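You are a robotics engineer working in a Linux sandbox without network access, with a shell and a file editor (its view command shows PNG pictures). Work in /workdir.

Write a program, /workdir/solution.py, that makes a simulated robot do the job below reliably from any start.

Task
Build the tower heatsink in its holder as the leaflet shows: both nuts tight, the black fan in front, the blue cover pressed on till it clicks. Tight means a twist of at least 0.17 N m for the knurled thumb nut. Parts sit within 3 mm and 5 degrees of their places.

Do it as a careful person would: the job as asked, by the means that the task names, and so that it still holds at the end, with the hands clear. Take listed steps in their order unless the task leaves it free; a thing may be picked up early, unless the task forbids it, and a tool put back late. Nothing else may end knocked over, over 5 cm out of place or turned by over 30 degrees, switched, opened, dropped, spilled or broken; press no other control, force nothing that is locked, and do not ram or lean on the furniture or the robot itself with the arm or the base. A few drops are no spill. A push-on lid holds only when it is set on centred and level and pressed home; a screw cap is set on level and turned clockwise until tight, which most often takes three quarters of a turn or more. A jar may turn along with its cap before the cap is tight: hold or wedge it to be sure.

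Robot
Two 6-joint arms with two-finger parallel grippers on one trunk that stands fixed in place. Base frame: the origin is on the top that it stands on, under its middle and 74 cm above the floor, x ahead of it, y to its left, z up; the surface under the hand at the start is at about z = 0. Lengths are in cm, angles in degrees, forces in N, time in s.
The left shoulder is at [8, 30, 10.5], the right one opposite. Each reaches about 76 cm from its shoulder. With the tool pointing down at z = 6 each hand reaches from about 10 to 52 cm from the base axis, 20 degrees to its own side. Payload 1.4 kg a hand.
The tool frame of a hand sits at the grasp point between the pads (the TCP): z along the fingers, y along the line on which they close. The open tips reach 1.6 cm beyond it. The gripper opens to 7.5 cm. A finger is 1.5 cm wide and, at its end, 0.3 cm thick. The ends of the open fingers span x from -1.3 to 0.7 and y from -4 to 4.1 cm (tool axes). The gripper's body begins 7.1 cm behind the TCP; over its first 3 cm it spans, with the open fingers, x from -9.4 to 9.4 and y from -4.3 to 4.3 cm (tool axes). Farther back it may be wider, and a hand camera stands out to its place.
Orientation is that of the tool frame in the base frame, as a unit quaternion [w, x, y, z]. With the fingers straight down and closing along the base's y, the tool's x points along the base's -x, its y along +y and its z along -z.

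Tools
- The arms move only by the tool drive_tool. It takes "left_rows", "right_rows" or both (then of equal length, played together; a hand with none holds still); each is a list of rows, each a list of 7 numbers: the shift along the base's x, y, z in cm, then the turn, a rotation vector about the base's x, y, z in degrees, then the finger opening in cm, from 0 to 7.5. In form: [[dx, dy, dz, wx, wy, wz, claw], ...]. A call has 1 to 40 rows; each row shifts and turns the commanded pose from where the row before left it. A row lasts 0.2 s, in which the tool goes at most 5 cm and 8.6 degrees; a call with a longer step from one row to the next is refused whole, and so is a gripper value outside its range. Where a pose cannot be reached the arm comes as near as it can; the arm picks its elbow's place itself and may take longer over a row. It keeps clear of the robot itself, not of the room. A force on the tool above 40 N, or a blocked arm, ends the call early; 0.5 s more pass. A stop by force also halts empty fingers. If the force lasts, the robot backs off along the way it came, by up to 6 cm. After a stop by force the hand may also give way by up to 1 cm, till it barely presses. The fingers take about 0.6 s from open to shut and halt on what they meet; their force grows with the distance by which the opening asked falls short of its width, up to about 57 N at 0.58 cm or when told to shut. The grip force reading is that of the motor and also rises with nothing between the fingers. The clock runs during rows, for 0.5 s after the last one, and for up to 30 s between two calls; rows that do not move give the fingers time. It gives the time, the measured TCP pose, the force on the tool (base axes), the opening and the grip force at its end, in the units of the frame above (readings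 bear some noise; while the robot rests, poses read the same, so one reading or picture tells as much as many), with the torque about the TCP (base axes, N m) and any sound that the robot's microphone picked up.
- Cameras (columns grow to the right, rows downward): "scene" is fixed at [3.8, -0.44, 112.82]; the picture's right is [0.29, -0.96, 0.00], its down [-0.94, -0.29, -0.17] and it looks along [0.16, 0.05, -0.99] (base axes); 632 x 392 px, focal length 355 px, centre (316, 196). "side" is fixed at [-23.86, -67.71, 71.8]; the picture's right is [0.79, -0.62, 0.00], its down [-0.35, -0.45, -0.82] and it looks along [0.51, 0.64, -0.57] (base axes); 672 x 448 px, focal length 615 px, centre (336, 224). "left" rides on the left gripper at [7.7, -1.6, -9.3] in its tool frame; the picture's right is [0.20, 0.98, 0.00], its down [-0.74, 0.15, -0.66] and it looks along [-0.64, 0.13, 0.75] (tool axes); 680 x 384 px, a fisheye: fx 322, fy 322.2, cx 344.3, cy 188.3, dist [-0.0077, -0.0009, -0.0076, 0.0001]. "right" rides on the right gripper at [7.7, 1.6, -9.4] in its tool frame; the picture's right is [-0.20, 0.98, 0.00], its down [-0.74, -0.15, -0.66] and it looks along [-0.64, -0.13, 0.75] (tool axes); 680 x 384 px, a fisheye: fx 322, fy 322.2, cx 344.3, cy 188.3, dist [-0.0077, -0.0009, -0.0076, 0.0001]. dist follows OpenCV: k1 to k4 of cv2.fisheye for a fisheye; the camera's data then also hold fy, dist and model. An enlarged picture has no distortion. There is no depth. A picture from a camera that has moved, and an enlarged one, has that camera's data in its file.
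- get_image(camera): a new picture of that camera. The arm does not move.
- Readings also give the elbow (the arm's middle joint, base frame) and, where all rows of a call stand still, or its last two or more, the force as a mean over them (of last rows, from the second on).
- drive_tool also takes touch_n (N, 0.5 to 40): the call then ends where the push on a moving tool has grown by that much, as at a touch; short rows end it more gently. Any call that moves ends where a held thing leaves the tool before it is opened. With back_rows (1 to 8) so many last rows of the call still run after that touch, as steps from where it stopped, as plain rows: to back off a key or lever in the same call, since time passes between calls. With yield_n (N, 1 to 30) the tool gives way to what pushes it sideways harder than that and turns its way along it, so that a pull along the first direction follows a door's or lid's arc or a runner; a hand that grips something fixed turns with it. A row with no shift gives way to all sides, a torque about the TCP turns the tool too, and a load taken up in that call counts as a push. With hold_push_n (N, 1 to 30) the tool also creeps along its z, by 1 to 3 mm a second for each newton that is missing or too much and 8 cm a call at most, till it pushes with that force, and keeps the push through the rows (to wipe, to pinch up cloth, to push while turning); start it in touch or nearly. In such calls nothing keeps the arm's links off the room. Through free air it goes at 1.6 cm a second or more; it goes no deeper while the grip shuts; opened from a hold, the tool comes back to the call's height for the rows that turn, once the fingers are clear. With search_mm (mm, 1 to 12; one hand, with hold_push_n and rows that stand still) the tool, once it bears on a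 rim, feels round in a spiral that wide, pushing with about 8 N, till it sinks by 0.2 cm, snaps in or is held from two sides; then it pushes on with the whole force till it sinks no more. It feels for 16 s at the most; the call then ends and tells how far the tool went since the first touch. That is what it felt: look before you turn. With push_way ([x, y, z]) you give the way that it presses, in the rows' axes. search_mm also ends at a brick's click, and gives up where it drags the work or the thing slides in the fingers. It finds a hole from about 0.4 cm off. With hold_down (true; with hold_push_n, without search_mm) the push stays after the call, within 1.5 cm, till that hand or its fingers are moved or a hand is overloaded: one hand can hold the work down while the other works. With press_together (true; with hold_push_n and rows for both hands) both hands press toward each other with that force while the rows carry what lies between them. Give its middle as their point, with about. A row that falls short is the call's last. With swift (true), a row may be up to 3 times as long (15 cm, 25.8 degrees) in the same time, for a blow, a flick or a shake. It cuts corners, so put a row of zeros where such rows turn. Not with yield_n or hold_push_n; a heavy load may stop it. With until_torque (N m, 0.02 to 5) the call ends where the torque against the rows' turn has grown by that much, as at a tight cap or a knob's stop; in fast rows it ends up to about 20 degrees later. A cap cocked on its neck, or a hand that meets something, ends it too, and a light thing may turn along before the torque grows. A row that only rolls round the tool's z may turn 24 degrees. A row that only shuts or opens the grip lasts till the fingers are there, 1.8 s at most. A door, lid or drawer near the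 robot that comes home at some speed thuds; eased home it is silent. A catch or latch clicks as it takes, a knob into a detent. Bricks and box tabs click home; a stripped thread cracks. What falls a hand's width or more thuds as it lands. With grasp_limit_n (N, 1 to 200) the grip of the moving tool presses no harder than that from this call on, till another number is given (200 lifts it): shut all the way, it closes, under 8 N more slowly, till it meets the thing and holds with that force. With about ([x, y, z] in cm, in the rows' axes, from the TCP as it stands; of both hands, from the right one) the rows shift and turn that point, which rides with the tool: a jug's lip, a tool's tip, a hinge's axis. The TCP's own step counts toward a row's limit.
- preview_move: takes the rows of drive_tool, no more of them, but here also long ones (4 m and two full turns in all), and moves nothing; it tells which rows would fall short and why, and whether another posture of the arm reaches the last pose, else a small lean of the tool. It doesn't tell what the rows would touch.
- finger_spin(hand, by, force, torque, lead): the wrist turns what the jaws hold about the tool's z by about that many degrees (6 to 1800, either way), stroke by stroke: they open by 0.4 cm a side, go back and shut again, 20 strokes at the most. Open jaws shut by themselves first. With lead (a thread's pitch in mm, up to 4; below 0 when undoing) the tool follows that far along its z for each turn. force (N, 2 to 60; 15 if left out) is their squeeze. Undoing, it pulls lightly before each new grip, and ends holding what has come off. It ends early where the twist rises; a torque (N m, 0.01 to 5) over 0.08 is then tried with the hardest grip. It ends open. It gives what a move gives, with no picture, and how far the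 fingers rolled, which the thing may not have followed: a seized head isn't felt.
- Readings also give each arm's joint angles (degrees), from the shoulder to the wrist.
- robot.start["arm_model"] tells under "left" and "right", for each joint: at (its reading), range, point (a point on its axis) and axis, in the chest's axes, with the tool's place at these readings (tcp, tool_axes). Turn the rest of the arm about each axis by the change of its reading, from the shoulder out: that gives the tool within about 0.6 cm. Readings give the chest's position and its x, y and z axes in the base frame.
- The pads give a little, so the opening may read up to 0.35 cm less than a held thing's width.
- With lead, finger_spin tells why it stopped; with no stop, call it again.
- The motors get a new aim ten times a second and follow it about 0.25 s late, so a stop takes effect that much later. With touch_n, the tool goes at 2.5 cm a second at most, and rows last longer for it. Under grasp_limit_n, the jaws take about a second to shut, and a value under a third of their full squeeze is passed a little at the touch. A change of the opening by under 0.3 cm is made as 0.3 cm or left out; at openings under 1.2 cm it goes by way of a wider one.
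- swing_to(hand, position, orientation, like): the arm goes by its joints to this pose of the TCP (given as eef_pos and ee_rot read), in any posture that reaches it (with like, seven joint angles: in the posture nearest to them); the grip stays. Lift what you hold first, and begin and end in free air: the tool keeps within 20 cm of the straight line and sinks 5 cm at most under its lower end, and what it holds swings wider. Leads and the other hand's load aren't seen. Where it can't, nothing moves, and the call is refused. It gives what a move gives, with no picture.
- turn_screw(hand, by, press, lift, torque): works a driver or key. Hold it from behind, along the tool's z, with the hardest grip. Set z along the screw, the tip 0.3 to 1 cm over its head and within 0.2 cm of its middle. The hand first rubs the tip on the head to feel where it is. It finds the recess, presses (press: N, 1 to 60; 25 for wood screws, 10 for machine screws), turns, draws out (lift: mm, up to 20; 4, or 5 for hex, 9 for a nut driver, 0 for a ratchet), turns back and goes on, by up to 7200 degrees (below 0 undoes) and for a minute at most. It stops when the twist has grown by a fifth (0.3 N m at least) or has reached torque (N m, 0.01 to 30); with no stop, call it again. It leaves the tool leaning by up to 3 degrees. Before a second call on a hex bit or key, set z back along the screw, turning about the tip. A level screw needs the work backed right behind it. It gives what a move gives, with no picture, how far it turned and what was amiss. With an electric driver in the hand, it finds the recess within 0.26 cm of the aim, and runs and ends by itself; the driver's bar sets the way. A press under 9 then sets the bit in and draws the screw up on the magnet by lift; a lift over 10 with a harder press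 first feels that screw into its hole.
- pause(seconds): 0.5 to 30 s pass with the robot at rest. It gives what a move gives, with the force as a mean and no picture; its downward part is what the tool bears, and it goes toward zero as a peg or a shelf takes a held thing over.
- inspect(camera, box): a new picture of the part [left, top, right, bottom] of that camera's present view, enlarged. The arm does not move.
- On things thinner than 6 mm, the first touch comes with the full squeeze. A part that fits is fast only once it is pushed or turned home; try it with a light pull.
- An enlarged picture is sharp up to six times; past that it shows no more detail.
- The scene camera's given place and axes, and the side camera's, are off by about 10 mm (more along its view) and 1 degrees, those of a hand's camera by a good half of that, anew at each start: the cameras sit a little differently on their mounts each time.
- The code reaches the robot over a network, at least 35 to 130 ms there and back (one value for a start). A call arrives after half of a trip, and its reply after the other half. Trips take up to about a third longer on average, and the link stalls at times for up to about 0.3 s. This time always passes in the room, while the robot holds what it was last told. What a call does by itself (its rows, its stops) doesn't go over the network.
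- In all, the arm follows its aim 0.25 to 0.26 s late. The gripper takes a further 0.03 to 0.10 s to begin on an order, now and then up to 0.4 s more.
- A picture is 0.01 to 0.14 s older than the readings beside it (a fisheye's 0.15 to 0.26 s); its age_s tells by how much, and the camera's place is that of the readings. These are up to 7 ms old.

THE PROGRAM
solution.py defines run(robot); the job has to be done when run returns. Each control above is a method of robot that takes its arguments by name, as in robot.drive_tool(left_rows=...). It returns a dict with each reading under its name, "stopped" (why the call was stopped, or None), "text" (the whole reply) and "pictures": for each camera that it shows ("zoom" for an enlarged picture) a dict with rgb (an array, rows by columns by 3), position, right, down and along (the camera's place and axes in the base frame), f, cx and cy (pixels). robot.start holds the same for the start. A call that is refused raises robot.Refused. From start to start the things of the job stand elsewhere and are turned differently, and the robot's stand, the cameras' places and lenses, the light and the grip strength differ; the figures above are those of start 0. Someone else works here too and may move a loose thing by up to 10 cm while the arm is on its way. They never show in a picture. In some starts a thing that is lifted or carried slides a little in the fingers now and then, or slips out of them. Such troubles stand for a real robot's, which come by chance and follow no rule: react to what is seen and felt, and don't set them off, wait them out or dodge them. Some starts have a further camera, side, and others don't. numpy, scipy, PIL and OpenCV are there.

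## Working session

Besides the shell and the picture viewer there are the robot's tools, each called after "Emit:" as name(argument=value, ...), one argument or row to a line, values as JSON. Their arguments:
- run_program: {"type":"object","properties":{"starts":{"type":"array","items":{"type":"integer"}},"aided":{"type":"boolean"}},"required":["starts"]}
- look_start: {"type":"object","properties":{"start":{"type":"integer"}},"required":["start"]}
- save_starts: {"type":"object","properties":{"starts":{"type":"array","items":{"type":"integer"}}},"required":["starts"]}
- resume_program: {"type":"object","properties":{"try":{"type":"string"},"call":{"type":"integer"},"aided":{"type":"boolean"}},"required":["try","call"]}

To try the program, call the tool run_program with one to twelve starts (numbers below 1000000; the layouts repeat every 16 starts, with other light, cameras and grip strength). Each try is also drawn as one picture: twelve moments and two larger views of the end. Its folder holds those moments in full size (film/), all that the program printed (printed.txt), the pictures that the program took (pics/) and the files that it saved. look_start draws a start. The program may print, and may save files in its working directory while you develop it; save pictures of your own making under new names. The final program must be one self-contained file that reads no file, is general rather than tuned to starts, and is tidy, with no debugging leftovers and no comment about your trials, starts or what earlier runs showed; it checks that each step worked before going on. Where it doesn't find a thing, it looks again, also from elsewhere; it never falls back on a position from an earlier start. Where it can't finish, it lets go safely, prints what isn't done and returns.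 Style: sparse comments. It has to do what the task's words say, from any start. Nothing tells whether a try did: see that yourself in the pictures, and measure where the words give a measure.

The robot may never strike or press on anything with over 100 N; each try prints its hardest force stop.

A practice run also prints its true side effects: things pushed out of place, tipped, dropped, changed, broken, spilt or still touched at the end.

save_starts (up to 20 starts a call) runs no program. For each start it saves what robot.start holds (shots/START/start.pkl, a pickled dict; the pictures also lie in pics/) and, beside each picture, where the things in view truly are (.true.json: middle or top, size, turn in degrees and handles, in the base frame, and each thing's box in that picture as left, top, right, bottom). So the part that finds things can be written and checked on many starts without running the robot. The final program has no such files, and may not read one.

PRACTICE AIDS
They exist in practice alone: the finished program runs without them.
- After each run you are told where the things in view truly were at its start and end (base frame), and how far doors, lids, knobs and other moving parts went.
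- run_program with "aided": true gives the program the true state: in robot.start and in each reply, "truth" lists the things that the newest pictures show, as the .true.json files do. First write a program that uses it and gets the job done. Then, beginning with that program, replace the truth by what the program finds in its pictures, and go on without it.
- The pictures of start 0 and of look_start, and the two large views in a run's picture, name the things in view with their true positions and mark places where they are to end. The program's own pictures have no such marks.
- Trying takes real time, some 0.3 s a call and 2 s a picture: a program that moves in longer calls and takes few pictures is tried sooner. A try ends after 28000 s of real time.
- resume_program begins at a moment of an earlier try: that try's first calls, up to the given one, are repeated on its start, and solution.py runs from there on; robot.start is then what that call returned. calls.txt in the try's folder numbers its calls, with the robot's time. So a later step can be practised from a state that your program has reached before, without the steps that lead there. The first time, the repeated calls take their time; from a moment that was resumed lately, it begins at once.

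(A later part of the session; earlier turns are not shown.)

```bash
cd /workdir && cat src/a_geo.py src/b_shape.py src/c_parts.py
```

```text
"""Builds the tower heatsink. Lengths are in cm, angles in degrees, poses are 4x4 matrices."""
import functools
import itertools

import cv2
import numpy as np
from scipy.sparse.csgraph import dijkstra
from scipy.spatial.transform import Rotation

X, Y, Z = np.eye(3)


# ---------------------------------------------------------------- poses

def pose(p=(0, 0, 0), turn=(0, 0, 0)):
    T = np.eye(4)
    T[:3, :3] = cv2.Rodrigues(np.radians(np.asarray(turn, float)))[0]
    T[:3, 3] = p
    return T


def flat(x, y, z=0.0, yaw=0.0):
    return pose((x, y, z), (0, 0, yaw))


def inv(T):
    return np.linalg.inv(T)


def carry(T, P):
    P = np.asarray(P, float) @ T[..., :3, :3].swapaxes(-1, -2)
    return P + (T[:3, 3] if T.ndim == 2 else T[:, None, :3, 3])


def turn_of(R):
    return Rotation.from_matrix(R[..., :3, :3]).as_rotvec(degrees=True)


def gap(A, B):
    """Shift and turn, in world axes, that take pose B to pose A."""
    turn = turn_of(A[..., :3, :3] @ B[..., :3, :3].swapaxes(-1, -2))
    return np.concatenate([A[..., :3, 3] - B[..., :3, 3], turn], -1)


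def nudge(T, d):
    d = np.array(d, float)
    out = np.broadcast_to(T, np.broadcast_shapes(T.shape, d.shape[:-1] + (4, 4))).copy()
    out[..., :3, :3] = Rotation.from_rotvec(d[..., 3:], degrees=True).as_matrix() @ out[..., :3, :3]
    out[..., :3, 3] += d[..., :3]
    return out


def raised(T, height):
    return pose((0, 0, height)) @ T


def tool_at(p, yaw=0.0, pitch=0.0):
    """Fingers down with the camera toward -x, leant by pitch toward the camera, then turned by yaw."""
    return flat(*p, yaw) @ pose(turn=(0, -pitch, 0)) @ np.diag([-1.0, 1, -1, 1])


def spread(slack, axes=None):
    """Covariance of a pose that may be off by slack along and about the given axes."""
    R = np.eye(6) if axes is None else np.kron(np.eye(2), axes[:3, :3])
    return R @ np.diag(np.square(slack) + 1e-8) @ R.T


def lever(offset):
    """Maps a pose's shift and turn to those of a point that rides with it at the offset."""
    A = np.eye(6)
    A[:3, 3:] = np.radians(np.cross(np.eye(3), offset)).T
    return A


def yaw_of(T):
    return np.degrees(np.arctan2(T[1, 0] - T[0, 1], T[0, 0] + T[1, 1]))


def tilt_of(T):
    return np.degrees(np.arccos(np.clip(T[2, 2], -1, 1)))


def wrap(angle, period=360):
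    return (angle + period / 2) % period - period / 2


def norm(v):
    return np.linalg.norm(v, axis=-1)


def unit(v):
    v = np.asarray(v, float)
    return v / (norm(v)[..., None] + 1e-12)


def across(axis):
    a = unit(np.cross(axis, X if abs(axis[0]) < 0.8 else Y))
    return a, np.cross(axis, a)


# ---------------------------------------------------------------- shapes

class Shape:
    """A union of convex solids, with the lines that it shows to a camera."""

    def __init__(self, spacing=0.2):
        self.spacing, self.creases = spacing, 0.7
        self.solids, self.lines, self.rods, self.corners = [], [], [], []

    def count(self, length):
        return max(2, int(length / self.spacing + 0.37))

    def line(self, a, b, n1=Z, n2=None, weight=1.0):
        """An edge between faces with the normals n1 and n2, or a line drawn on the face n1."""
        a, b = np.array(a, float), np.array(b, float)
        n = self.count(norm(b - a))
        P = a + np.outer((np.arange(n) + 0.5) / n, b - a)
        self.add(P, unit(b - a), n1, n1 if n2 is None else n2, weight)

    def add(self, P, tangent, n1, n2, weight):
        parts = [np.broadcast_to(v, P.shape) for v in (P, tangent, n1, n2)]
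        self.lines.append(np.column_stack(parts + [np.full(len(P), weight)]))

    def outline(self, corners, normal=Z, weight=1.0):
        for a, b in zip(corners, np.roll(corners, 1, 0)):
            self.line(a, b, normal, weight=weight)

    def circle(self, centre, r, normal=Z, rim=False, weight=1.0):
        a, b = across(normal)
        n = max(12, self.count(2 * np.pi * r))
        t = np.arange(n) * 2 * np.pi / n
        out = np.outer(np.cos(t), a) + np.outer(np.sin(t), b)
        self.add(np.array(centre) + r * out, np.cross(normal, out), normal, out if rim else normal, weight)

    def solid(self, planes, weight=1.0):
        planes = np.array(planes, float)
        planes /= norm(planes[:, :3])[:, None]
        self.solids.append(planes)
        A, d = planes[:, :3], planes[:, 3]
        trios = np.array(list(itertools.combinations(range(len(A)), 3)))
        trios = trios[abs(np.linalg.det(A[trios])) > 1e-3]
        corners = np.linalg.solve(A[trios], d[trios][..., None])[..., 0]
        self.corners.append(corners[(corners @ A.T < d + 1e-6).all(1)])
        for i, j in itertools.combinations(range(len(A)) if weight else (), 2):
            t = np.cross(A[i], A[j])
            if norm(t) < 0.1:
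                continue
            p = np.linalg.solve([A[i], A[j], t], [d[i], d[j], 0])
            t = unit(t)
            rate, room = A @ t, d - A @ p
            if (room[abs(rate) < 1e-6] < -1e-6).any():
                continue
            lo = (room[rate < -1e-6] / rate[rate < -1e-6]).max()
            hi = (room[rate > 1e-6] / rate[rate > 1e-6]).min()
            if hi - lo > 0.33:
                self.line(p + lo * t, p + hi * t, A[i], A[j], weight)

    def box(self, x, y, z, top=(0, 0), corner=0.0, weight=1.0):
        """top: bevels of the upper edges that face x and y; corner: bevel of the upright edges."""
        spans = [sorted(v) for v in (x, y, z)]
        faces = [[np.r_[-axis, -lo], np.r_[axis, hi]] for axis, (lo, hi) in zip((X, Y, Z), spans)]
        planes = [f for pair in faces for f in pair]
        for side, cut in zip(faces, top):
            planes += [f + faces[2][1] - [0, 0, 0, cut] for f in side if cut]
        planes += [f + g - [0, 0, 0, corner] for f in faces[0] for g in faces[1] if corner]
        self.solid(planes, weight)

    def rod(self, a, b, ra, rb=None, ends=(False, False), weight=1.0):
        a, b, rb = np.array(a, float), np.array(b, float), ra if rb is None else rb
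        axis, length = unit(b - a), norm(b - a)
        u, v = across(axis)
        planes = [np.r_[-axis, -axis @ a], np.r_[axis, axis @ b]]
        for t in np.arange(8) * np.pi / 4:
            n = u * np.cos(t) + v * np.sin(t) + axis * 0.92 * (ra - rb) / length
            planes.append(np.r_[n, n @ a + 0.92 * ra])
        self.solid(planes, 0)
        if weight:
            n = self.count(length)
            t = (np.arange(n) + 0.5) / n
            slope = np.full(n, (ra - rb) / length)
            self.rods.append(np.c_[a + np.outer(t, b - a), np.tile(axis, (n, 1)), ra + t * (rb - ra), slope,
                                   np.full(n, weight)])
        for shown, centre, r, normal in zip(ends, (a, b), (ra, rb), (-axis, axis)):
            if shown:
                self.circle(centre, r, normal, rim=True, weight=weight)

    def done(self):
        self.lines = np.vstack(self.lines + [np.zeros((0, 13))])
        self.rods = np.vstack(self.rods + [np.zeros((0, 9))])
        self.planes = np.vstack(self.solids)
        self.starts = np.cumsum([0] + [len(s) for s in self.solids[:-1]])
        corners = np.vstack(self.corners)
        self.low, self.high = corners.min(0), corners.max(0)
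        self.frame = np.array(list(itertools.product(*zip(self.low, self.high))))
        skin = np.vstack([corners, self.lines[:, :3], self.rods[:, :3]])
        self.skin = skin[np.unique(np.floor(skin / 0.9), axis=0, return_index=True)[1]]
        return self

    def edges(self, eye):
        """Points, tangents and weights of all lines; those turned away from the eye weigh nothing."""
        L = self.lines
        ray = unit(eye - L[:, :3])
        f1, f2 = (ray * L[:, 6:9]).sum(1), (ray * L[:, 9:12]).sum(1)
        bend = (L[:, 6:9] * L[:, 9:12]).sum(1)
        front = np.minimum(f1, f2)
        crease = self.creases * ((bend < 0.5) & (front > 0))
        weight = np.where(f1 * f2 < 0, 1.0, np.where(bend > 0.99, front > 0.15, crease))
        points, tangents, weights = [L[:, :3]], [L[:, 3:6]], [weight * L[:, 12]]
        centre, axis, r, slope, w = self.rods[:, :3], self.rods[:, 3:6], *self.rods[:, 6:].T
        ray = eye - centre
        height = (ray * axis).sum(1)
        ray = ray - height[:, None] * axis
        cos = (r - slope * height) / (norm(ray) + 1e-9)
        for side in (1, -1):
            sin = side * np.sqrt(np.clip(1 - cos ** 2, 0, 1))
            out = cos[:, None] * unit(ray) + sin[:, None] * np.cross(axis, unit(ray))
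            points.append(centre + r[:, None] * out)
            tangents.append(unit(axis - slope[:, None] * out))
            weights.append(w * (abs(cos) < 0.95))
        return np.vstack(points), np.vstack(tangents), np.concatenate(weights)

    def hides(self, eye, P, grow=-0.012):
        A, d = self.planes[:, :3], self.planes[:, 3] + grow
        room = (d - A @ eye).astype(np.float32)
        rate = ((P - eye) @ A.T).astype(np.float32)
        rate[abs(rate) < 1e-9] = 1e-9
        t = room / rate
        enter = np.maximum.reduceat(np.where(rate < 0, t, 0), self.starts, 1)
        leave = np.minimum.reduceat(np.where(rate > 0, np.minimum(t, 1), 1), self.starts, 1)
        return (np.maximum(enter, 0) < leave).any(1)

    def distance(self, P, within):
        """A lower bound of each point's distance from the shape; it is tight only within the given distances."""
        out = norm(np.maximum(np.maximum(self.low - P, P - self.high), 0))
        near = out < within
        if near.any():
            over = P[near] @ self.planes[:, :3].T - self.planes[:, 3]
            over = np.maximum.reduceat(over, self.starts, 1).min(1)
            out[near] = np.where(over < 0, over, np.maximum(over, out[near]))
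        return out


# ---------------------------------------------------------------- the parts
# Each has its origin under its middle and the holder's axes when in place: x from front to back, z up.

SIDES = (-1, 1)
PLATE, COMB_TOP, PITCH, STUD_X, LEG_Y = 0.7, 4.7, 1.5, 4.2, 2.9
PIPE_R, PIPE_H, RACK_PITCH = 0.395, 12.5, 4.0
PACK_H, NUT_H, NUT_R, STUD_H, FAN_X = 2.0, 1.25, 1.08, 3.1, 3.33
TIP = 1.4


def make_holder():
    s = Shape()
    s.box((-7.5, 7.5), (-7, 7), (0, PLATE), (0.12, 0.12))
    s.outline([(-7.2, -3, PLATE), (-6.1, -3, PLATE), (-6.1, 3, PLATE), (-7.2, 3, PLATE)], weight=1.5)
    bevel = (0.23, 0.23)
    for i in SIDES:
        for j in SIDES:
            s.circle((i * 6.8, j * 6.3, PLATE + 0.17), 0.335)
            for a, b in ((0.42, 1.08), (1.92, 2.575)):
                s.box((j * a, j * b), (i * 2.195, i * 3.34), (PLATE, COMB_TOP), bevel, weight=0.5)
        s.box((-2.575, 2.575), (i * 3.34, i * 4), (PLATE, COMB_TOP), bevel, weight=0.5)
        s.box((i * 5.23, i * 5.79), (-1.1, 1.1), (PLATE, 1.27), (0.21, 0.21), weight=0.5)
        s.box((-2, 2), (i * 1.835, i * 2.4), (PLATE, 1.1), (0.21, 0.21), weight=0.3)
    return s.done()


def make_rack():
    s = Shape()
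    s.box((-6, 6), (-5.1, 5.1), (0, PLATE), (0.12, 0.12))
    for i in SIDES:
        for j in SIDES:
            s.circle((i * 5.3, j * 4.4, PLATE + 0.17), 0.335, weight=2)
            for x in (-RACK_PITCH, 0, RACK_PITCH):
                s.box((x + j * 0.45, x + j * 1.05), (i * 2.2, i * 3.34), (PLATE, COMB_TOP), (0.23, 0.23), weight=0)
        s.box((-5.05, 5.05), (i * 3.34, i * 4), (PLATE, COMB_TOP), (0.23, 0.23), weight=0.2)
    return s.done()


def make_base():
    s = Shape(0.15)
    s.box((-2.6, 2.6), (-1.79, 1.79), (0, 0.5))
    for i in SIDES:
        s.box((i * 2.6, i * 5.18), (-1.19, 1.19), (0, 0.39))
        for a, b in ((0.425, 1.075), (1.925, 2.6)):
            s.box((i * a, i * b), (-1.79, 1.79), (0.5, 1.1), (0.17, 0.17), weight=0.5)
        s.rod((i * STUD_X, 0, 0.39), (i * STUD_X, 0, 1.37), 0.69, ends=(False, True))
        s.rod((i * STUD_X, 0, 1.37), (i * STUD_X, 0, STUD_H - 0.17), 0.245, weight=1.5)
        s.rod((i * STUD_X, 0, STUD_H - 0.17), (i * STUD_X, 0, STUD_H), 0.245, 0.15, ends=(False, True))
    return s.done()


def make_pipe():
    s = Shape()
    for i in SIDES:
        s.rod((0, i * LEG_Y, PIPE_R + 1), (0, i * LEG_Y, PIPE_H - 1), PIPE_R)
        s.rod((0, i * LEG_Y, PIPE_H - 1), (0, i * LEG_Y, PIPE_H), PIPE_R, 0.1)
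        arc = [(0, i * (LEG_Y - 1 + np.sin(t)), PIPE_R + 1 - np.cos(t)) for t in np.linspace(0, np.pi / 2, 4)]
        for a, b in zip(arc, arc[1:]):
            s.rod(a, b, PIPE_R)
    s.rod((0, 1 - LEG_Y, PIPE_R), (0, LEG_Y - 1, PIPE_R), PIPE_R, weight=2)
    return s.done()


def make_bar():
    s = Shape(0.15)
    s.box((-5.3, 5.3), (-1.4, 1.4), (0, 0.8), corner=0.4)
    s.box((-2.2, 2.2), (-1.32, 1.32), (0.8, 1.8), weight=0.4)
    for i in SIDES:
        s.circle((i * STUD_X, 0, 0.8), 0.29, weight=2)
    return s.done()


def make_nut():
    s = Shape(0.08)
    s.rod((0, 0, 0.25), (0, 0, NUT_H), NUT_R, ends=(True, True))
    s.rod((0, 0, 0), (0, 0, 0.25), 0.8, ends=(True, False))
    s.circle((0, 0, NUT_H), 0.28, weight=2)
    return s.done()


def make_pack():
    s = Shape(0.15)
    s.box((-2.6, 2.6), (-3.85, 3.85), (0, PACK_H), weight=0)
    end = [(2.6, 4.2), (2.14, 4.2), (2.14, 3.85), (1.66, 3.85), (1.66, 4.2)]
    end = [(-x, y) for x, y in end] + end[::-1]
    for i in SIDES:
        for x in ((-2.6, -2.14), (-1.66, 1.66), (2.14, 2.6)):
            s.box(x, (i * 3.85, i * 4.2), (0, PACK_H), weight=0)
        for x in (-PITCH, 0, PITCH):
            s.circle((x, i * LEG_Y, PACK_H), 0.412, weight=1.5)
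        for j in SIDES:
            s.line((i * 2.6, j * 4.2, 0), (i * 2.6, j * 4.2, PACK_H), i * X, j * Y, 0.5)
    ring = np.array([(i * x, i * y) for i in SIDES for x, y in end])
    for a, b in zip(ring, np.roll(ring, -1, 0)):
        out = unit([a[1] - b[1], b[0] - a[0], 0])
        s.line((*a, PACK_H), (*b, PACK_H), Z, out)
        if norm(a - b) > 1:
            s.line((*a, 0), (*b, 0), -Z, out, 0.4)
    return s.done()


def make_fan():
    s = Shape()
    bevels = [(0, i, j, 3.63 + 8 * (j > 0)) for i in SIDES for j in SIDES]
    s.solid([(-1, 0, 0, 1.85), (1, 0, 0, 0.66), (0, -1, 0, 4), (0, 1, 0, 4), (0, 0, -1, 0), (0, 0, 1, 8)] + bevels)
    for i in SIDES:
        s.box((-0.18, 1.82), (i * 4.26, i * 4.51), (0, 8.03))
        s.box((-0.18, 0.66), (i * 4, i * 4.26), (0, 8), weight=0)
        s.box((0.78, 1.82), (i * 3.74, i * 4.51), (8.03, 8.3))
        s.box((1.25, 1.61), (i * 3.93, i * 4.26), (0, 8.03), weight=0.5)
    s.circle((-1.85, 0, 4), 3.7, -X, weight=0.3)
    s.circle((0.66, 0, 4), 3.7, X, weight=0.3)
    return s.done()


def make_cover():
    s = Shape(0.15)
    s.box((-2.4, 2.4), (-3.6, 3.6), (0, 1.4), (0.08, 0.08))
    return s.done()


def make_leaflet():
    s = Shape(0.6)
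    up, out = np.array([0.447, 0, 0.894]), np.array([-0.894, 0, 0.447])
    s.solid([(*out, 0), (*-out, 0.3), (*up, 29.7), (*-up, 0), (*Y, 21), (*-Y, 21)], 0)
    s.outline([-21 * Y, 21 * Y, 21 * Y + 29.7 * up, -21 * Y + 29.7 * up], out)
    return s.done()


def make_block(x, y, z):
    s = Shape(1.0)
    s.box(x, y, z)
    return s.done()


# Sections of a finger in tool axes: z, x of the flat and of the curved side, y of the inner and outer face.
FINGER = np.array([(TIP, 0.62, -0.45, 0, 0.29), (1.1, 0.62, -0.76, 0, 0.36), (0.1, 0.63, -1.67, 0.01, 0.52),
                   (-1.4, 0.65, -3.0, 0.09, 0.78), (-2.9, 0.67, -4.29, 0.17, 1.39), (-4.4, 0.69, -5.83, 0.3, 2.0),
                   (-5.1, 0.7, -7.2, 0.37, 2.27)])


def finger_sections(opening, side):
    return np.array([[(x, side * (opening / 2 + y), z) for x, y in ((xf, yi), (xf, yo), (xc, yo), (xc, yi))]
                     for z, xf, xc, yi, yo in FINGER])


@functools.cache
def make_fingers(opening):
    s = Shape(0.15)
    for side in SIDES:
        sections = finger_sections(opening, side)
        for a, b in zip(sections, sections[1:]):
            normals = unit(np.cross(np.roll(a, -1, 0) - a, b - a))
            normals *= np.sign((normals * (a - (a + b).mean(0) / 2)).sum(1))[:, None]
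            s.solid([(*Z, a[0, 2]), (*-Z, -b[0, 2]), *np.c_[normals, (normals * a).sum(1)]], 0)
            for j in range(4):
                s.line(a[j], b[j], normals[j], normals[j - 1])
                if a[0, 2] == TIP:
                    s.line(a[j], a[(j + 1) % 4], Z, normals[j])
        s.box((-9, 0.7), (side * (opening / 2 + 0.3), side * (opening / 2 + 2.7)), (-7, -5.1), weight=0)
    s.box((-9, 0.8), (-4.7, 4.7), (-9.2, -6.3), weight=0)
    s.creases = 0
    return s.done()


@functools.cache
def hand_balls(opening, camera_y):
    """Balls (x, y, z, r) in tool axes that stand for the hand."""
    balls = []
    for side in SIDES:
        sections = finger_sections(opening, side)
        foot = sections[-1] + [[0, 0, -1.6], [0, 0.4 * side, -1.6], [-1.9, 0.4 * side, -1.6], [-1.9, 0, -1.6]]
        sections = np.vstack([sections, foot[None]])
        for section in np.vstack([sections, (sections[2:] + sections[1:-1]) / 2]):
            for share in np.linspace(0, 1, int(np.ptp(section[:, 0]) / 1.1) + 2):
                balls += [(*p, 0) for p in share * section[:2] + (1 - share) * section[:1:-1]]
    balls += [(x, y, -8.0, 1.1) for x in (-0.3, -2.9, -5.5, -8) for y in np.linspace(-3.7, 3.7, 6)]
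    balls += [(-4.4, 0, z, 3.1) for z in (-11, -14, -17)] + [(-8.2, 0, -10.3, 1.8)]
    balls += [(x, camera_y * (x + 4.4) / 13.6, -11.8, 0.7) for x in np.arange(-1, 8, 1.2)]
    return np.array(balls + [(9.2, camera_y * 1.15, -11.1, 2.0)])


SHAPES = dict(holder=make_holder(), rack=make_rack(), base=make_base(), pipe=make_pipe(), bar=make_bar(),
              nut=make_nut(), pack=make_pack(), fan=make_fan(), cover=make_cover(), leaflet=make_leaflet(),
              carton=make_block((-17, 17), (-9, 9), (0, 9)))
```

```bash
cd /workdir && cat src/d_fit.py src/e_chain.py src/f_arm.py
```

```text
# ---------------------------------------------------------------- fitting shapes to pictures

ON_TABLE = spread((3, 3, 0, 0, 0, 20))


class Body:
    """A shape or a camera at a pose; doubt is that pose's covariance, or None where it is taken as known."""

    def __init__(self, shape, T, doubt=None):
        self.shape = shape
        self.expect(T, doubt)

    def expect(self, T, doubt=None):
        self.T, self.prior, self.doubt, self.rest = T.copy(), T.copy(), doubt, doubt

    def corners(self):
        return carry(self.T, self.shape.frame)


class View:
    def __init__(self, picture, camera=None):
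        self.picture = picture
        self.rgb = picture["rgb"]
        self.size = np.array(self.rgb.shape[1::-1])
        self.told = np.eye(4)
        axes = np.array([picture["right"], picture["down"], picture["along"]]).T
        self.told[:3, :3] = Rotation.from_matrix(axes).as_matrix()
        self.told[:3, 3] = picture["position"]
        self.camera = camera or Body(None, self.told)
        self.f = np.array([picture["f"], picture.get("fy", picture["f"])])
        self.centre = np.array([picture["cx"], picture["cy"]])
        self.dist = picture["dist"] if picture.get("model") == "fisheye" else None
        self.screens = []
        self.tensors, self.paints = {}, {}

    def lens(self, Q):
        if self.dist is None:
            return Q[..., :2] / np.maximum(Q[..., 2:], 1e-3) * self.f + self.centre
        r = norm(Q[..., :2]) + 1e-9
        angle = np.arctan2(r, Q[..., 2])
        bent = angle * np.polyval([*self.dist[::-1], 1], np.minimum(angle, 1.25) ** 2)
        return Q[..., :2] * (bent / r)[..., None] * self.f + self.centre

    def project(self, P):
        return self.lens(carry(inv(self.camera.T), P))

    def pixels(self, point):
        """Pixels per cm at a point."""
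        return self.f[0] / norm(point - self.camera.T[:3, 3])

    def inside(self, u, margin=3):
        ok = ((u > margin) & (u < self.size - margin)).all(-1)
        return ok if self.dist is None else ok & (norm(u - self.centre) < 1.03 * self.f[0])

    def sample(self, image, u):
        grid = np.clip(u - 0.5, -9, 9999).astype(np.float32).reshape(len(u), -1, 2)
        out = cv2.remap(image, grid, None, cv2.INTER_LINEAR, borderMode=cv2.BORDER_CONSTANT)
        return out.reshape(u.shape[:-1] + image.shape[2:])

    def tensor(self, blur):
        if blur not in self.tensors:
            image = cv2.GaussianBlur(self.rgb.astype(np.float32), (0, 0), blur)
            gx, gy = (cv2.Scharr(image, -1, *order, scale=np.hypot(blur, 0.8) / 13) for order in ((1, 0), (0, 1)))
            self.tensors[blur] = np.dstack([(gx * gx).sum(2), (gx * gy).sum(2), (gy * gy).sum(2)])
        return self.tensors[blur]

    def contrast(self, u, normal, blur):
        """Height of the colour step across the given normals."""
        J = self.sample(self.tensor(blur), u)
        nx, ny = normal[..., 0], normal[..., 1]
        along = J[..., 0] * nx * nx + 2 * J[..., 1] * nx * ny + J[..., 2] * ny * ny
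        return np.sqrt(np.maximum(along - 3 * (J[..., 0] + J[..., 2] - along), 0))


class Trace:
    """The lines of a body that one view shows."""

    def __init__(self, view, body, others=()):
        self.view, self.body = view, body
        eye = view.camera.T[:3, 3]
        P, tangent, weight = body.shape.edges(carry(inv(body.T), eye))
        world = carry(body.T, P)
        keep = np.flatnonzero((weight > 0) & view.inside(view.project(world)))
        screens = [(b.shape, b.T, -0.012) for b in {body, *others}]
        screens += [(shape, view.camera.T @ T, 0.08) for shape, T in view.screens]
        for shape, T, grow in screens:
            if len(keep):
                keep = keep[~shape.hides(carry(inv(T), eye), carry(inv(T), world[keep]), grow)]
        self.index, self.P, self.tangent, self.weight = keep, P[keep], tangent[keep], weight[keep]
        self.place()

    def place(self):
        self.world = carry(self.body.T, self.P)
        self.u = self.view.project(self.world)
        step = self.view.project(carry(self.body.T, self.P + 0.01 * self.tangent)) - self.u
        self.normal = unit(step[:, ::-1] * [1, -1])

    def search(self, reach):
        """Finds the picture's edges within reach pixels of each point."""
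        blur = 0.8 if reach < 7 else 1.5 if reach < 16 else 2.5
        offsets = np.linspace(-reach - 1, reach + 1, 2 * min(int(2 * reach) + 2, 24) + 1)
        c = self.view.contrast(self.u[:, None] + offsets[:, None] * self.normal[:, None], self.normal[:, None], blur)
        left, mid, right = c[:, :-2], c[:, 1:-1], c[:, 2:]
        peak = (mid > left) & (mid >= right) & (mid > 6)
        shift = 0.5 * (left - right) / np.minimum(left - 2 * mid + right, -1e-6)
        self.found = offsets[1:-1] + np.clip(shift, -1, 1) * (offsets[1] - offsets[0])
        self.strength = peak * mid ** 2 / (mid ** 2 + 20 ** 2)
        self.step = peak * mid
        self.u0, self.normal0 = self.u, self.normal

    def match(self, width):
        """Each point's signed distance from its best edge, and how much it counts."""
        miss = self.found - ((self.u - self.u0) * self.normal0).sum(1)[:, None]
        near = 1 / (1 + (miss / width) ** 2) ** 2
        best = np.arange(len(miss)), (near * self.strength * np.sqrt(self.step)).argmax(1)
        return miss[best], (near * self.strength)[best]

    def slopes(self):
        """Pixels across each line per cm that its point moves."""
        moved = self.view.project(self.world[:, None] + 0.01 * np.eye(3)) - self.u[:, None]
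        return (moved * self.normal0[:, None]).sum(2) / 0.01


def fit(views, bodies, reach=0.4, others=()):
    """Moves doubtful bodies and cameras till the lines lie on the pictures' edges; rest is the doubt that is left."""
    movers = [b for b in dict.fromkeys([*bodies, *(v.camera for v in views)]) if b.doubt is not None]
    slots, n = {b: slice(6 * k, 6 * k + 6) for k, b in enumerate(movers)}, 6 * len(movers)
    stiff = np.zeros((n, n))
    for b in movers:
        stiff[slots[b], slots[b]] = np.linalg.inv(b.doubt)
    for shrink in (1, 0.6, 0.35, 0.2, 0.1, 0):
        traces = [Trace(v, b, [*bodies, *others]) for v in views for b in bodies if v.camera in slots or b in slots]
        traces = [t for t in traces if len(t.P) >= 8]
        for t in traces:
            t.reach = max(reach * shrink * t.view.pixels(t.world.mean(0)), 2.5)
            t.search(t.reach)
        for share in (0.8, 0.6, 0.45, 0.4):
            H, g = stiff.copy(), stiff @ np.concatenate([gap(b.prior, b.T) for b in movers])
            for t in traces:
                miss, weight = t.match(t.reach * share)
                slopes, J = t.slopes(), np.zeros((len(miss), n))
                for b, sign in ((t.body, 1), (t.view.camera, -1)):
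                    if b in slots:
                        J[:, slots[b]] = sign * np.c_[slopes, np.radians(np.cross(t.world - b.T[:3, 3], slopes))]
                weight = weight * t.weight / t.reach ** 2
                H += (J.T * weight) @ J
                g += J.T @ (weight * miss)
            step = np.linalg.solve(H, g)
            for b in movers:
                b.T = nudge(b.T, step[slots[b]])
            for t in traces:
                t.place()
    rest = np.linalg.inv(H)
    for b in movers:
        b.rest = rest[slots[b], slots[b]]


def agreement(views, body, others=()):
    """The share of a body's visible lines that lie on edges."""
    traces = [t for t in (Trace(v, body, others) for v in views) if len(t.P) >= 8]
    for t in traces:
        t.search(3)
    return sum(t.weight @ t.match(1.5)[1] for t in traces) / (sum(t.weight.sum() for t in traces) + 5)


def fit_widely(views, body, mover, others=(), reach=0.3):
    """Like fit, for one body or camera that may lie too far off its prior; returns the agreement."""
    tries = np.random.default_rng(0).multivariate_normal(np.zeros(6), mover.doubt, 2000)
    poses, scores = nudge(mover.prior, tries), 0.0
    mover.T = mover.prior.copy()
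    for t in (Trace(v, body, others) for v in views):
        if len(t.P) >= 8:
            some = slice(None, None, len(t.P) // 100 + 1)
            moved = carry(poses, t.P[some]) if mover is body else carry(mover.T @ inv(poses), t.world[some])
            blur = int(np.clip(0.1 * t.view.pixels(t.world.mean(0)), 2, 5))
            c = t.view.contrast(t.view.project(moved), t.normal[some], blur)
            scores = scores + (c ** 2 / (c ** 2 + 20 ** 2)) @ t.weight[some]
    results = []
    for T in [mover.prior, *poses[np.argsort(-np.atleast_1d(scores))[:4]]]:
        mover.T = T.copy()
        fit(views, [body], reach, others)
        off = gap(mover.T, mover.prior)
        share = agreement(views, body, others)
        results.append((share - 0.002 * off @ np.linalg.solve(mover.doubt, off), share, mover.T, mover.rest))
    _, share, mover.T, mover.rest = max(results, key=lambda r: r[0])
    return share
# ---------------------------------------------------------------- kinematics

JOINTS = [0, 1, 3, 4, 5, 6]


def spin(axis, angles):
    K = np.cross(np.eye(3), axis)
    a = np.radians(angles)[:, None, None]
    return np.eye(3) + np.sin(a) * K + (1 - np.cos(a)) * K @ K


class Chain:
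    """An arm's geometry; every method takes rows of six joint angles or a stack of poses."""

    def __init__(self, start, side):
        model, chest = start["arm_model"][side], np.array(start["chest position"])
        self.at, self.range, points, axes = (np.array(model[k])[JOINTS] for k in ("at", "range", "point", "axis"))
        self.points, self.axes = points + chest, unit(axes)
        self.tool = pose(model["tcp"] + chest, turn_of(np.array(model["tool_axes"]).T))

    def forward(self, q):
        """The tool's poses, and each joint's point and axis."""
        q = np.atleast_2d(q)
        R, t = np.tile(np.eye(3), (len(q), 1, 1)), np.zeros((len(q), 3))
        points, axes = [], []
        for point, axis, angles in zip(self.points, self.axes, (q - self.at).T):
            points.append(R @ point + t)
            axes.append(R @ axis)
            R = R @ spin(axis, angles)
            t = points[-1] - R @ point
        T = np.tile(np.eye(4), (len(q), 1, 1))
        T[:, :3, :3], T[:, :3, 3] = R, t
        return T @ self.tool, np.stack(points, 1), np.stack(axes, 1)

    def guess(self, T):
        wrist = T @ inv(self.tool) @ np.r_[self.points[5], 1]
        start, out = self.points[5] - self.points[0], wrist[:, :3] - self.points[0]
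        swing = np.degrees(np.arctan2(out[:, 1], out[:, 0]) - np.arctan2(start[1], start[0]))
        q = np.tile([0, 35, 75, 60, 90, 0.0], (len(T), 1))
        q[:, 0] = self.at[0] + swing * self.axes[0, 2]
        now, _, axes = self.forward(q)
        a, b = now[:, :3, 1], T[:, :3, 1]
        q[:, 5] = np.degrees(np.arctan2((np.cross(a, b) * axes[:, 5]).sum(1), (a * b).sum(1)))
        return q

    def solve(self, T, seed):
        """Joint angles for the poses, and whether they reach them."""
        q = np.broadcast_to(seed, (len(T), 6)).copy()
        busy = np.arange(len(T))
        for _ in range(25):
            now, points, axes = self.forward(q[busy])
            miss = gap(T[busy], now) * np.repeat([1, np.radians(20)], 3)
            J = np.concatenate([np.cross(axes, now[:, None, :3, 3] - points), 20 * axes], 2)
            step = np.degrees(np.linalg.solve(J @ J.swapaxes(1, 2) + 0.2 * np.eye(6), J @ miss[..., None])[..., 0])
            q[busy] += step * np.minimum(1, 20 / (abs(step).max(1, keepdims=True) + 1e-9))
            busy = busy[norm(miss) > 0.01]
            if not len(busy):
                break
        return q, ~np.isin(np.arange(len(T)), busy)

    def room(self, q):
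        return np.minimum(q - self.range[:, 0], self.range[:, 1] - q).min(-1)

# ---------------------------------------------------------------- an arm

class Trouble(Exception):
    """A step can't go on as planned."""


# How far an arm may be off its readings: joint zeros, sag, foot, tool, and a part that holds only nearby.
ERRORS = np.r_[2, 1.5, 1.5, 3, 3, 3, 0.7, 0.7, 0.7, 2.5, 2.5, 0.15, 0.5, 0.7, 1.5,
               0.1, 0.1, 0.1, 0.15, 0.15, 0.15, 0.06, 0.06, 0.06, 0.15, 0.15, 0.15]
NEARBY = slice(21, 27)
MOUNT = (0.45, 0.45, 0.9, 0.4, 0.4, 0.4)
JITTER = spread((0.03, 0.03, 0.03, 0.1, 0.1, 0.1))
OPEN, ROOM = 7.5, 3.0


class Arm:
    """Moves a hand in the room's frame, and learns from its camera how the readings differ from the truth."""

    def __init__(self, robot, side, obstacles):
        self.robot, self.side, self.obstacles = robot, side, obstacles
        self.chain = Chain(robot.start, side)
        self.errors, self.doubt = np.zeros(len(ERRORS)), np.diag(ERRORS ** 2)
        self.claw, self.held, self.grip, self.other = OPEN, None, None, None
        self.take_in(robot.start)
        self.learnt_at = self.q
        self.mount = inv(self.read) @ View(robot.start["pictures"][side]).told

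    def take_in(self, reply):
        w, *v = reply[self.side + "_ee_rot"]
        self.read = pose(reply[self.side + "_eef_pos"], Rotation.from_quat([*v, w]).as_rotvec(degrees=True))
        self.q = self.chain.solve(self.read[None], np.array(reply[self.side + "_joint angles"])[JOINTS])[0][0]
        self.opening = reply[self.side + "_opening"]
        self.force = np.array(reply.get(self.side + "_mean force", reply[self.side + "_wrist_force"]))

    # -------- the model

    def model(self, q):
        """True tool poses for motor angles, their slopes against the errors, and the joints' places."""
        T, points, axes = self.chain.forward(q + self.errors[:6])
        n, tcp, R = len(T), T[:, None, :3, 3], T[:, :3, :3]
        joints = np.concatenate([np.radians(np.cross(axes, tcp - points)), axes], 2).swapaxes(1, 2)
        weight = (np.cross(carry(T, [(-3, 0, -9)]) - points, -Z) * axes).sum(2) / [1, 30, 30, 15, 1, 1]
        foot, tool = np.tile(np.eye(6), (n, 1, 1)), np.zeros((n, 6, 6))
        foot[:, :3, 3:] = np.radians(np.cross(np.eye(3), tcp - points[:, :1])).swapaxes(1, 2)
        tool[:, :3, :3] = tool[:, 3:, 3:] = R
        slopes = np.concatenate([joints, (joints * weight[:, None])[:, :, 1:4], foot, tool,
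                                 np.broadcast_to(np.eye(6), (n, 6, 6))], 2)
        return nudge(T, slopes[:, :, 6:] @ self.errors[6:]), slopes, points + self.errors[9:12]

    @property
    def T(self):
        return self.model(self.q)[0][0]

    def solve(self, T, seed=None):
        """Motor angles for true poses, and the degrees they keep from their limits (below 0: out of reach)."""
        T = np.reshape(T, (-1, 4, 4))
        q = self.chain.guess(T) if seed is None else np.broadcast_to(seed, (len(T), 6))
        for _ in range(3):
            rest = self.model(q)[1][:, :, 6:] @ self.errors[6:]
            q, reached = self.chain.solve(nudge(T, -rest), q + self.errors[:6])
            q = q - self.errors[:6]
        return q, np.where(reached, self.chain.room(q), -99)

    # -------- the camera

    def fit_mount(self):
        """Finds where the camera truly sits, from the fingers at two openings."""
        camera, shots = Body(None, self.mount, spread(MOUNT, self.mount)), []
        for opening in (OPEN, 2.5):
            self.jaws(opening)
            view = View(self.robot.get_image(camera=self.side)["pictures"][self.side], camera)
            shots.append(([view], Body(make_fingers(round(self.opening, 2)), np.eye(4))))
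        self.jaws(OPEN)
        share = fit_widely(*shots[0], camera, reach=0.5)
        camera.expect(camera.T, camera.rest + spread((0.05, 0.05, 0.05, 0.1, 0.1, 0.1)))
        fit(*shots[1][:1], [shots[1][1]], 0.15)
        if min(share, agreement(*shots[1])) < 0.55:
            return False
        self.mount = camera.T
        return True

    def camera(self):
        fade = np.exp(-norm(self.q - self.learnt_at) / 40)
        self.learnt_at = self.q
        self.errors[NEARBY] *= fade
        self.doubt[NEARBY] *= fade
        self.doubt[:, NEARBY] *= fade
        self.doubt[NEARBY, NEARBY] += np.diag(ERRORS[NEARBY] ** 2) * (1 - fade ** 2)
        (T,), (slopes,), _ = self.model(self.q)
        A = lever(T[:3, :3] @ self.mount[:3, 3])
        self.slopes = A @ slopes
        return Body(None, T @ self.mount, self.slopes @ self.doubt @ self.slopes.T + A @ JITTER @ A.T)

    def learn(self, camera):
        gain = self.doubt @ self.slopes.T @ np.linalg.inv(camera.doubt)
        self.errors += gain @ gap(camera.T, camera.prior)
        self.doubt -= gain @ (camera.doubt - camera.rest) @ gain.T

    def look(self, *details, wide=True):
        """A wide view, and an enlarged one of each group of points."""
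        camera = self.camera()
        views = [View(self.robot.get_image(camera=self.side)["pictures"][self.side], camera)] if wide else []
        lens = View(self.robot.start["pictures"][self.side], camera)
        for points in details:
            u = np.clip(lens.project(points), 0, lens.size)
            half = np.clip(np.ptp(u, axis=0).max() / 2 + 12, 70, lens.size[1] / 2)
            middle = np.clip((u.min(0) + u.max(0)) / 2, half, lens.size - half)
            box = [int(v) for v in (*(middle - half), *(middle + half))]
            views.append(View(self.robot.inspect(camera=self.side, box=box)["pictures"]["zoom"], camera))
        for view in views:
            view.screens = [(make_fingers(round(self.opening, 1)), inv(self.mount))]
        return views

    # -------- keeping clear

    def balls(self, q, opening=None):
        T, _, points = self.model(q)
        balls = hand_balls(round(self.opening if opening is None else opening, 1), round(self.mount[1, 3], 1))
        if self.held:
            balls = np.vstack([balls, carry(self.grip, self.held.shape.skin) @ np.eye(3, 4)])
        links = [points[:, k] + share * (points[:, k + 1] - points[:, k])
                 for k, shares in ((1, (0.5, 0.75, 1)), (2, (0.25, 0.5, 0.75, 1)), (3, (1,))) for share in shares]
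        radii = np.r_[balls[:, 3], 5, 5, 5, 6, 6, 5, 4.5, 4.5]
        return np.concatenate([carry(T, balls[:, :3]), np.stack(links, 1)], 1), radii

    def clearance(self, q, opening=None, spare=(), other=True):
        """For each posture, the distance of the arm and its load from all else, up to 3 cm."""
        P, radii = self.balls(q, opening)
        least = np.full(len(P), 3.0)
        points, radii = P.reshape(-1, 3), np.tile(radii, len(P))
        for body in self.obstacles():
            if body is not self.held and body not in spare:
                distance = body.shape.distance(carry(inv(body.T), points), radii + 3) - radii
                least = np.minimum(least, distance.reshape(len(P), -1).min(1))
        hand = np.tile(np.arange(P.shape[1]) < P.shape[1] - 8, len(P))
        for k in range(3):
            distance = norm(P - P[:, k - 8, None]).ravel() - radii - 5
            least = np.minimum(least, np.where(hand, distance, 3).reshape(len(P), -1).min(1))
        if other:
            (centres,), sizes = self.other.balls(self.other.q)
            keep = (sizes > 0) | (np.arange(len(sizes)) % 6 == 0)
            for centre, size in zip(centres[keep], sizes[keep]):
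                if norm(P[:, 0] - centre).min() < 25 or size > 4:
                    least = np.minimum(least, (norm(points - centre) - radii - size - 1).reshape(len(P), -1).min(1))
        return least

    def between(self, a, b, pace):
        """Postures from a to b, at most pace cm and twice as many degrees apart."""
        steps = np.diff(self.chain.forward(np.linspace(a, b, 9))[0], axis=0)
        length = max(norm(steps[:, :3, 3]).max(), np.degrees(norm(steps[:, :3, :3]).max()) / 2)
        return np.linspace(a, b, int(8 * length / pace) + 2)[1:]

    def route(self, goal):
        ends = np.array([self.q, goal])
        places, slack = self.model(ends)[0], np.minimum(self.clearance(ends), 2.5)

        def clear(q):
            away = [gap(self.model(q)[0], T) for T in places]
            need = np.min([s - 0.3 - 0.2 * s + 0.25 * (norm(d[:, :3]) + norm(d[:, 3:]) / 6)
                           for s, d in zip(slack, away)], 0)
            return self.clearance(q) > np.minimum(need, 2.5)

        if clear(self.between(*ends, 2)).all():
            return [goal]
        chance = np.random.default_rng(0)
        lifts = [(0, -a, -b, -c, 0, 0) for a, b, c in ((5, 3, 0), (10, 8, 0), (15, 15, 10), (25, 10, 10), (30, -15, 15))]
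        nodes = [self.solve([raised(T, h) for h in (2, 5, 9, 14)], q)[0] for T, q in zip(places, ends)]
        nodes += [q + lifts for q in np.linspace(*ends, 3)]
        for count in (60, 300):
            nodes.append(ends[0] + chance.choice([0, 0.5, 1], (count, 1)) * (goal - ends[0]) + lifts[1]
                         + chance.normal(size=(count, 6)) * chance.uniform(4, 28, (count, 1)))
            q = np.vstack(nodes)
            q = q[(self.chain.room(q) > ROOM) & (q[:, 2] < 150)]
            q = np.vstack([ends, q[clear(q)]]) if len(q) else ends
            cost, checked = norm((q[:, None] - q) * [1.5, 1.5, 1, 0.6, 0.5, 0.4]) + 5, set()
            for _ in range(250):
                length, before = dijkstra(cost, indices=1, return_predecessors=True)
                if np.isinf(length[0]):
                    break
                path = [0]
                while path[-1] != 1:
                    path.append(before[path[-1]])
                for edge in zip(path, path[1:]):
                    if edge not in checked and not clear(self.between(*q[list(edge)], 2)).all():
                        cost[edge] = cost[edge[::-1]] = 0
                        break
                    checked.add(edge)
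                else:
                    return q[path[1:]]
        raise Trouble(f"the {self.side} arm finds no free way")

    # -------- moving

    def drive(self, steps, claws=None, **options):
        """Plays steps of the commanded pose; tells why they were stopped, if they were."""
        rows = np.c_[steps, np.broadcast_to(self.claw if claws is None else claws, len(steps))].tolist()
        for k in range(0, len(rows), 40):
            self.reply = self.robot.drive_tool(**{self.side + "_rows": rows[k:k + 40]}, **options)
            self.claw = rows[k:k + 40][-1][6]
            self.take_in(self.reply)
            if self.reply["stopped"]:
                return self.reply["stopped"]
        return None

    def follow(self, q, **options):
        T = self.chain.forward(np.vstack([self.q, q]))[0]
        return self.drive(gap(T[1:], T[:-1]), **options)

    def swing(self, goal):
        stops = np.vstack([self.q, *self.route(goal)])
        pace = 2.5 if self.held else 3.8
        if self.follow(np.vstack([self.between(a, b, pace) for a, b in zip(stops, stops[1:])])):
            raise Trouble(f"the {self.side} arm met something on its way")

    def go(self, T, within=0.15):
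        (q,), (room,) = self.solve(T)
        if room < 0.5:
            raise Trouble(f"the {self.side} arm can't reach its goal")
        self.swing(q)
        self.settle(T, within)

    def line(self, T, pace=1.0, **options):
        now = self.T
        way = gap(T, now)
        count = int(max(norm(way[:3]), norm(way[3:]) / 3) / pace) + 1
        q, room = self.solve(nudge(now, np.linspace(0, way, count + 1)[1:]), self.q)
        if room.min() < -5:
            raise Trouble(f"the {self.side} arm can't reach its goal")
        return self.follow(q, **options)

    def settle(self, T, within=0.05, tries=6):
        for _ in range(tries):
            miss = gap(T, self.T)
            if max(norm(miss[:3]), norm(miss[3:]) / 6) < within:
                return True
            self.line(T)
        return False

    def jaws(self, opening, **options):
        self.drive(np.zeros((2, 6)), opening, **options)
```

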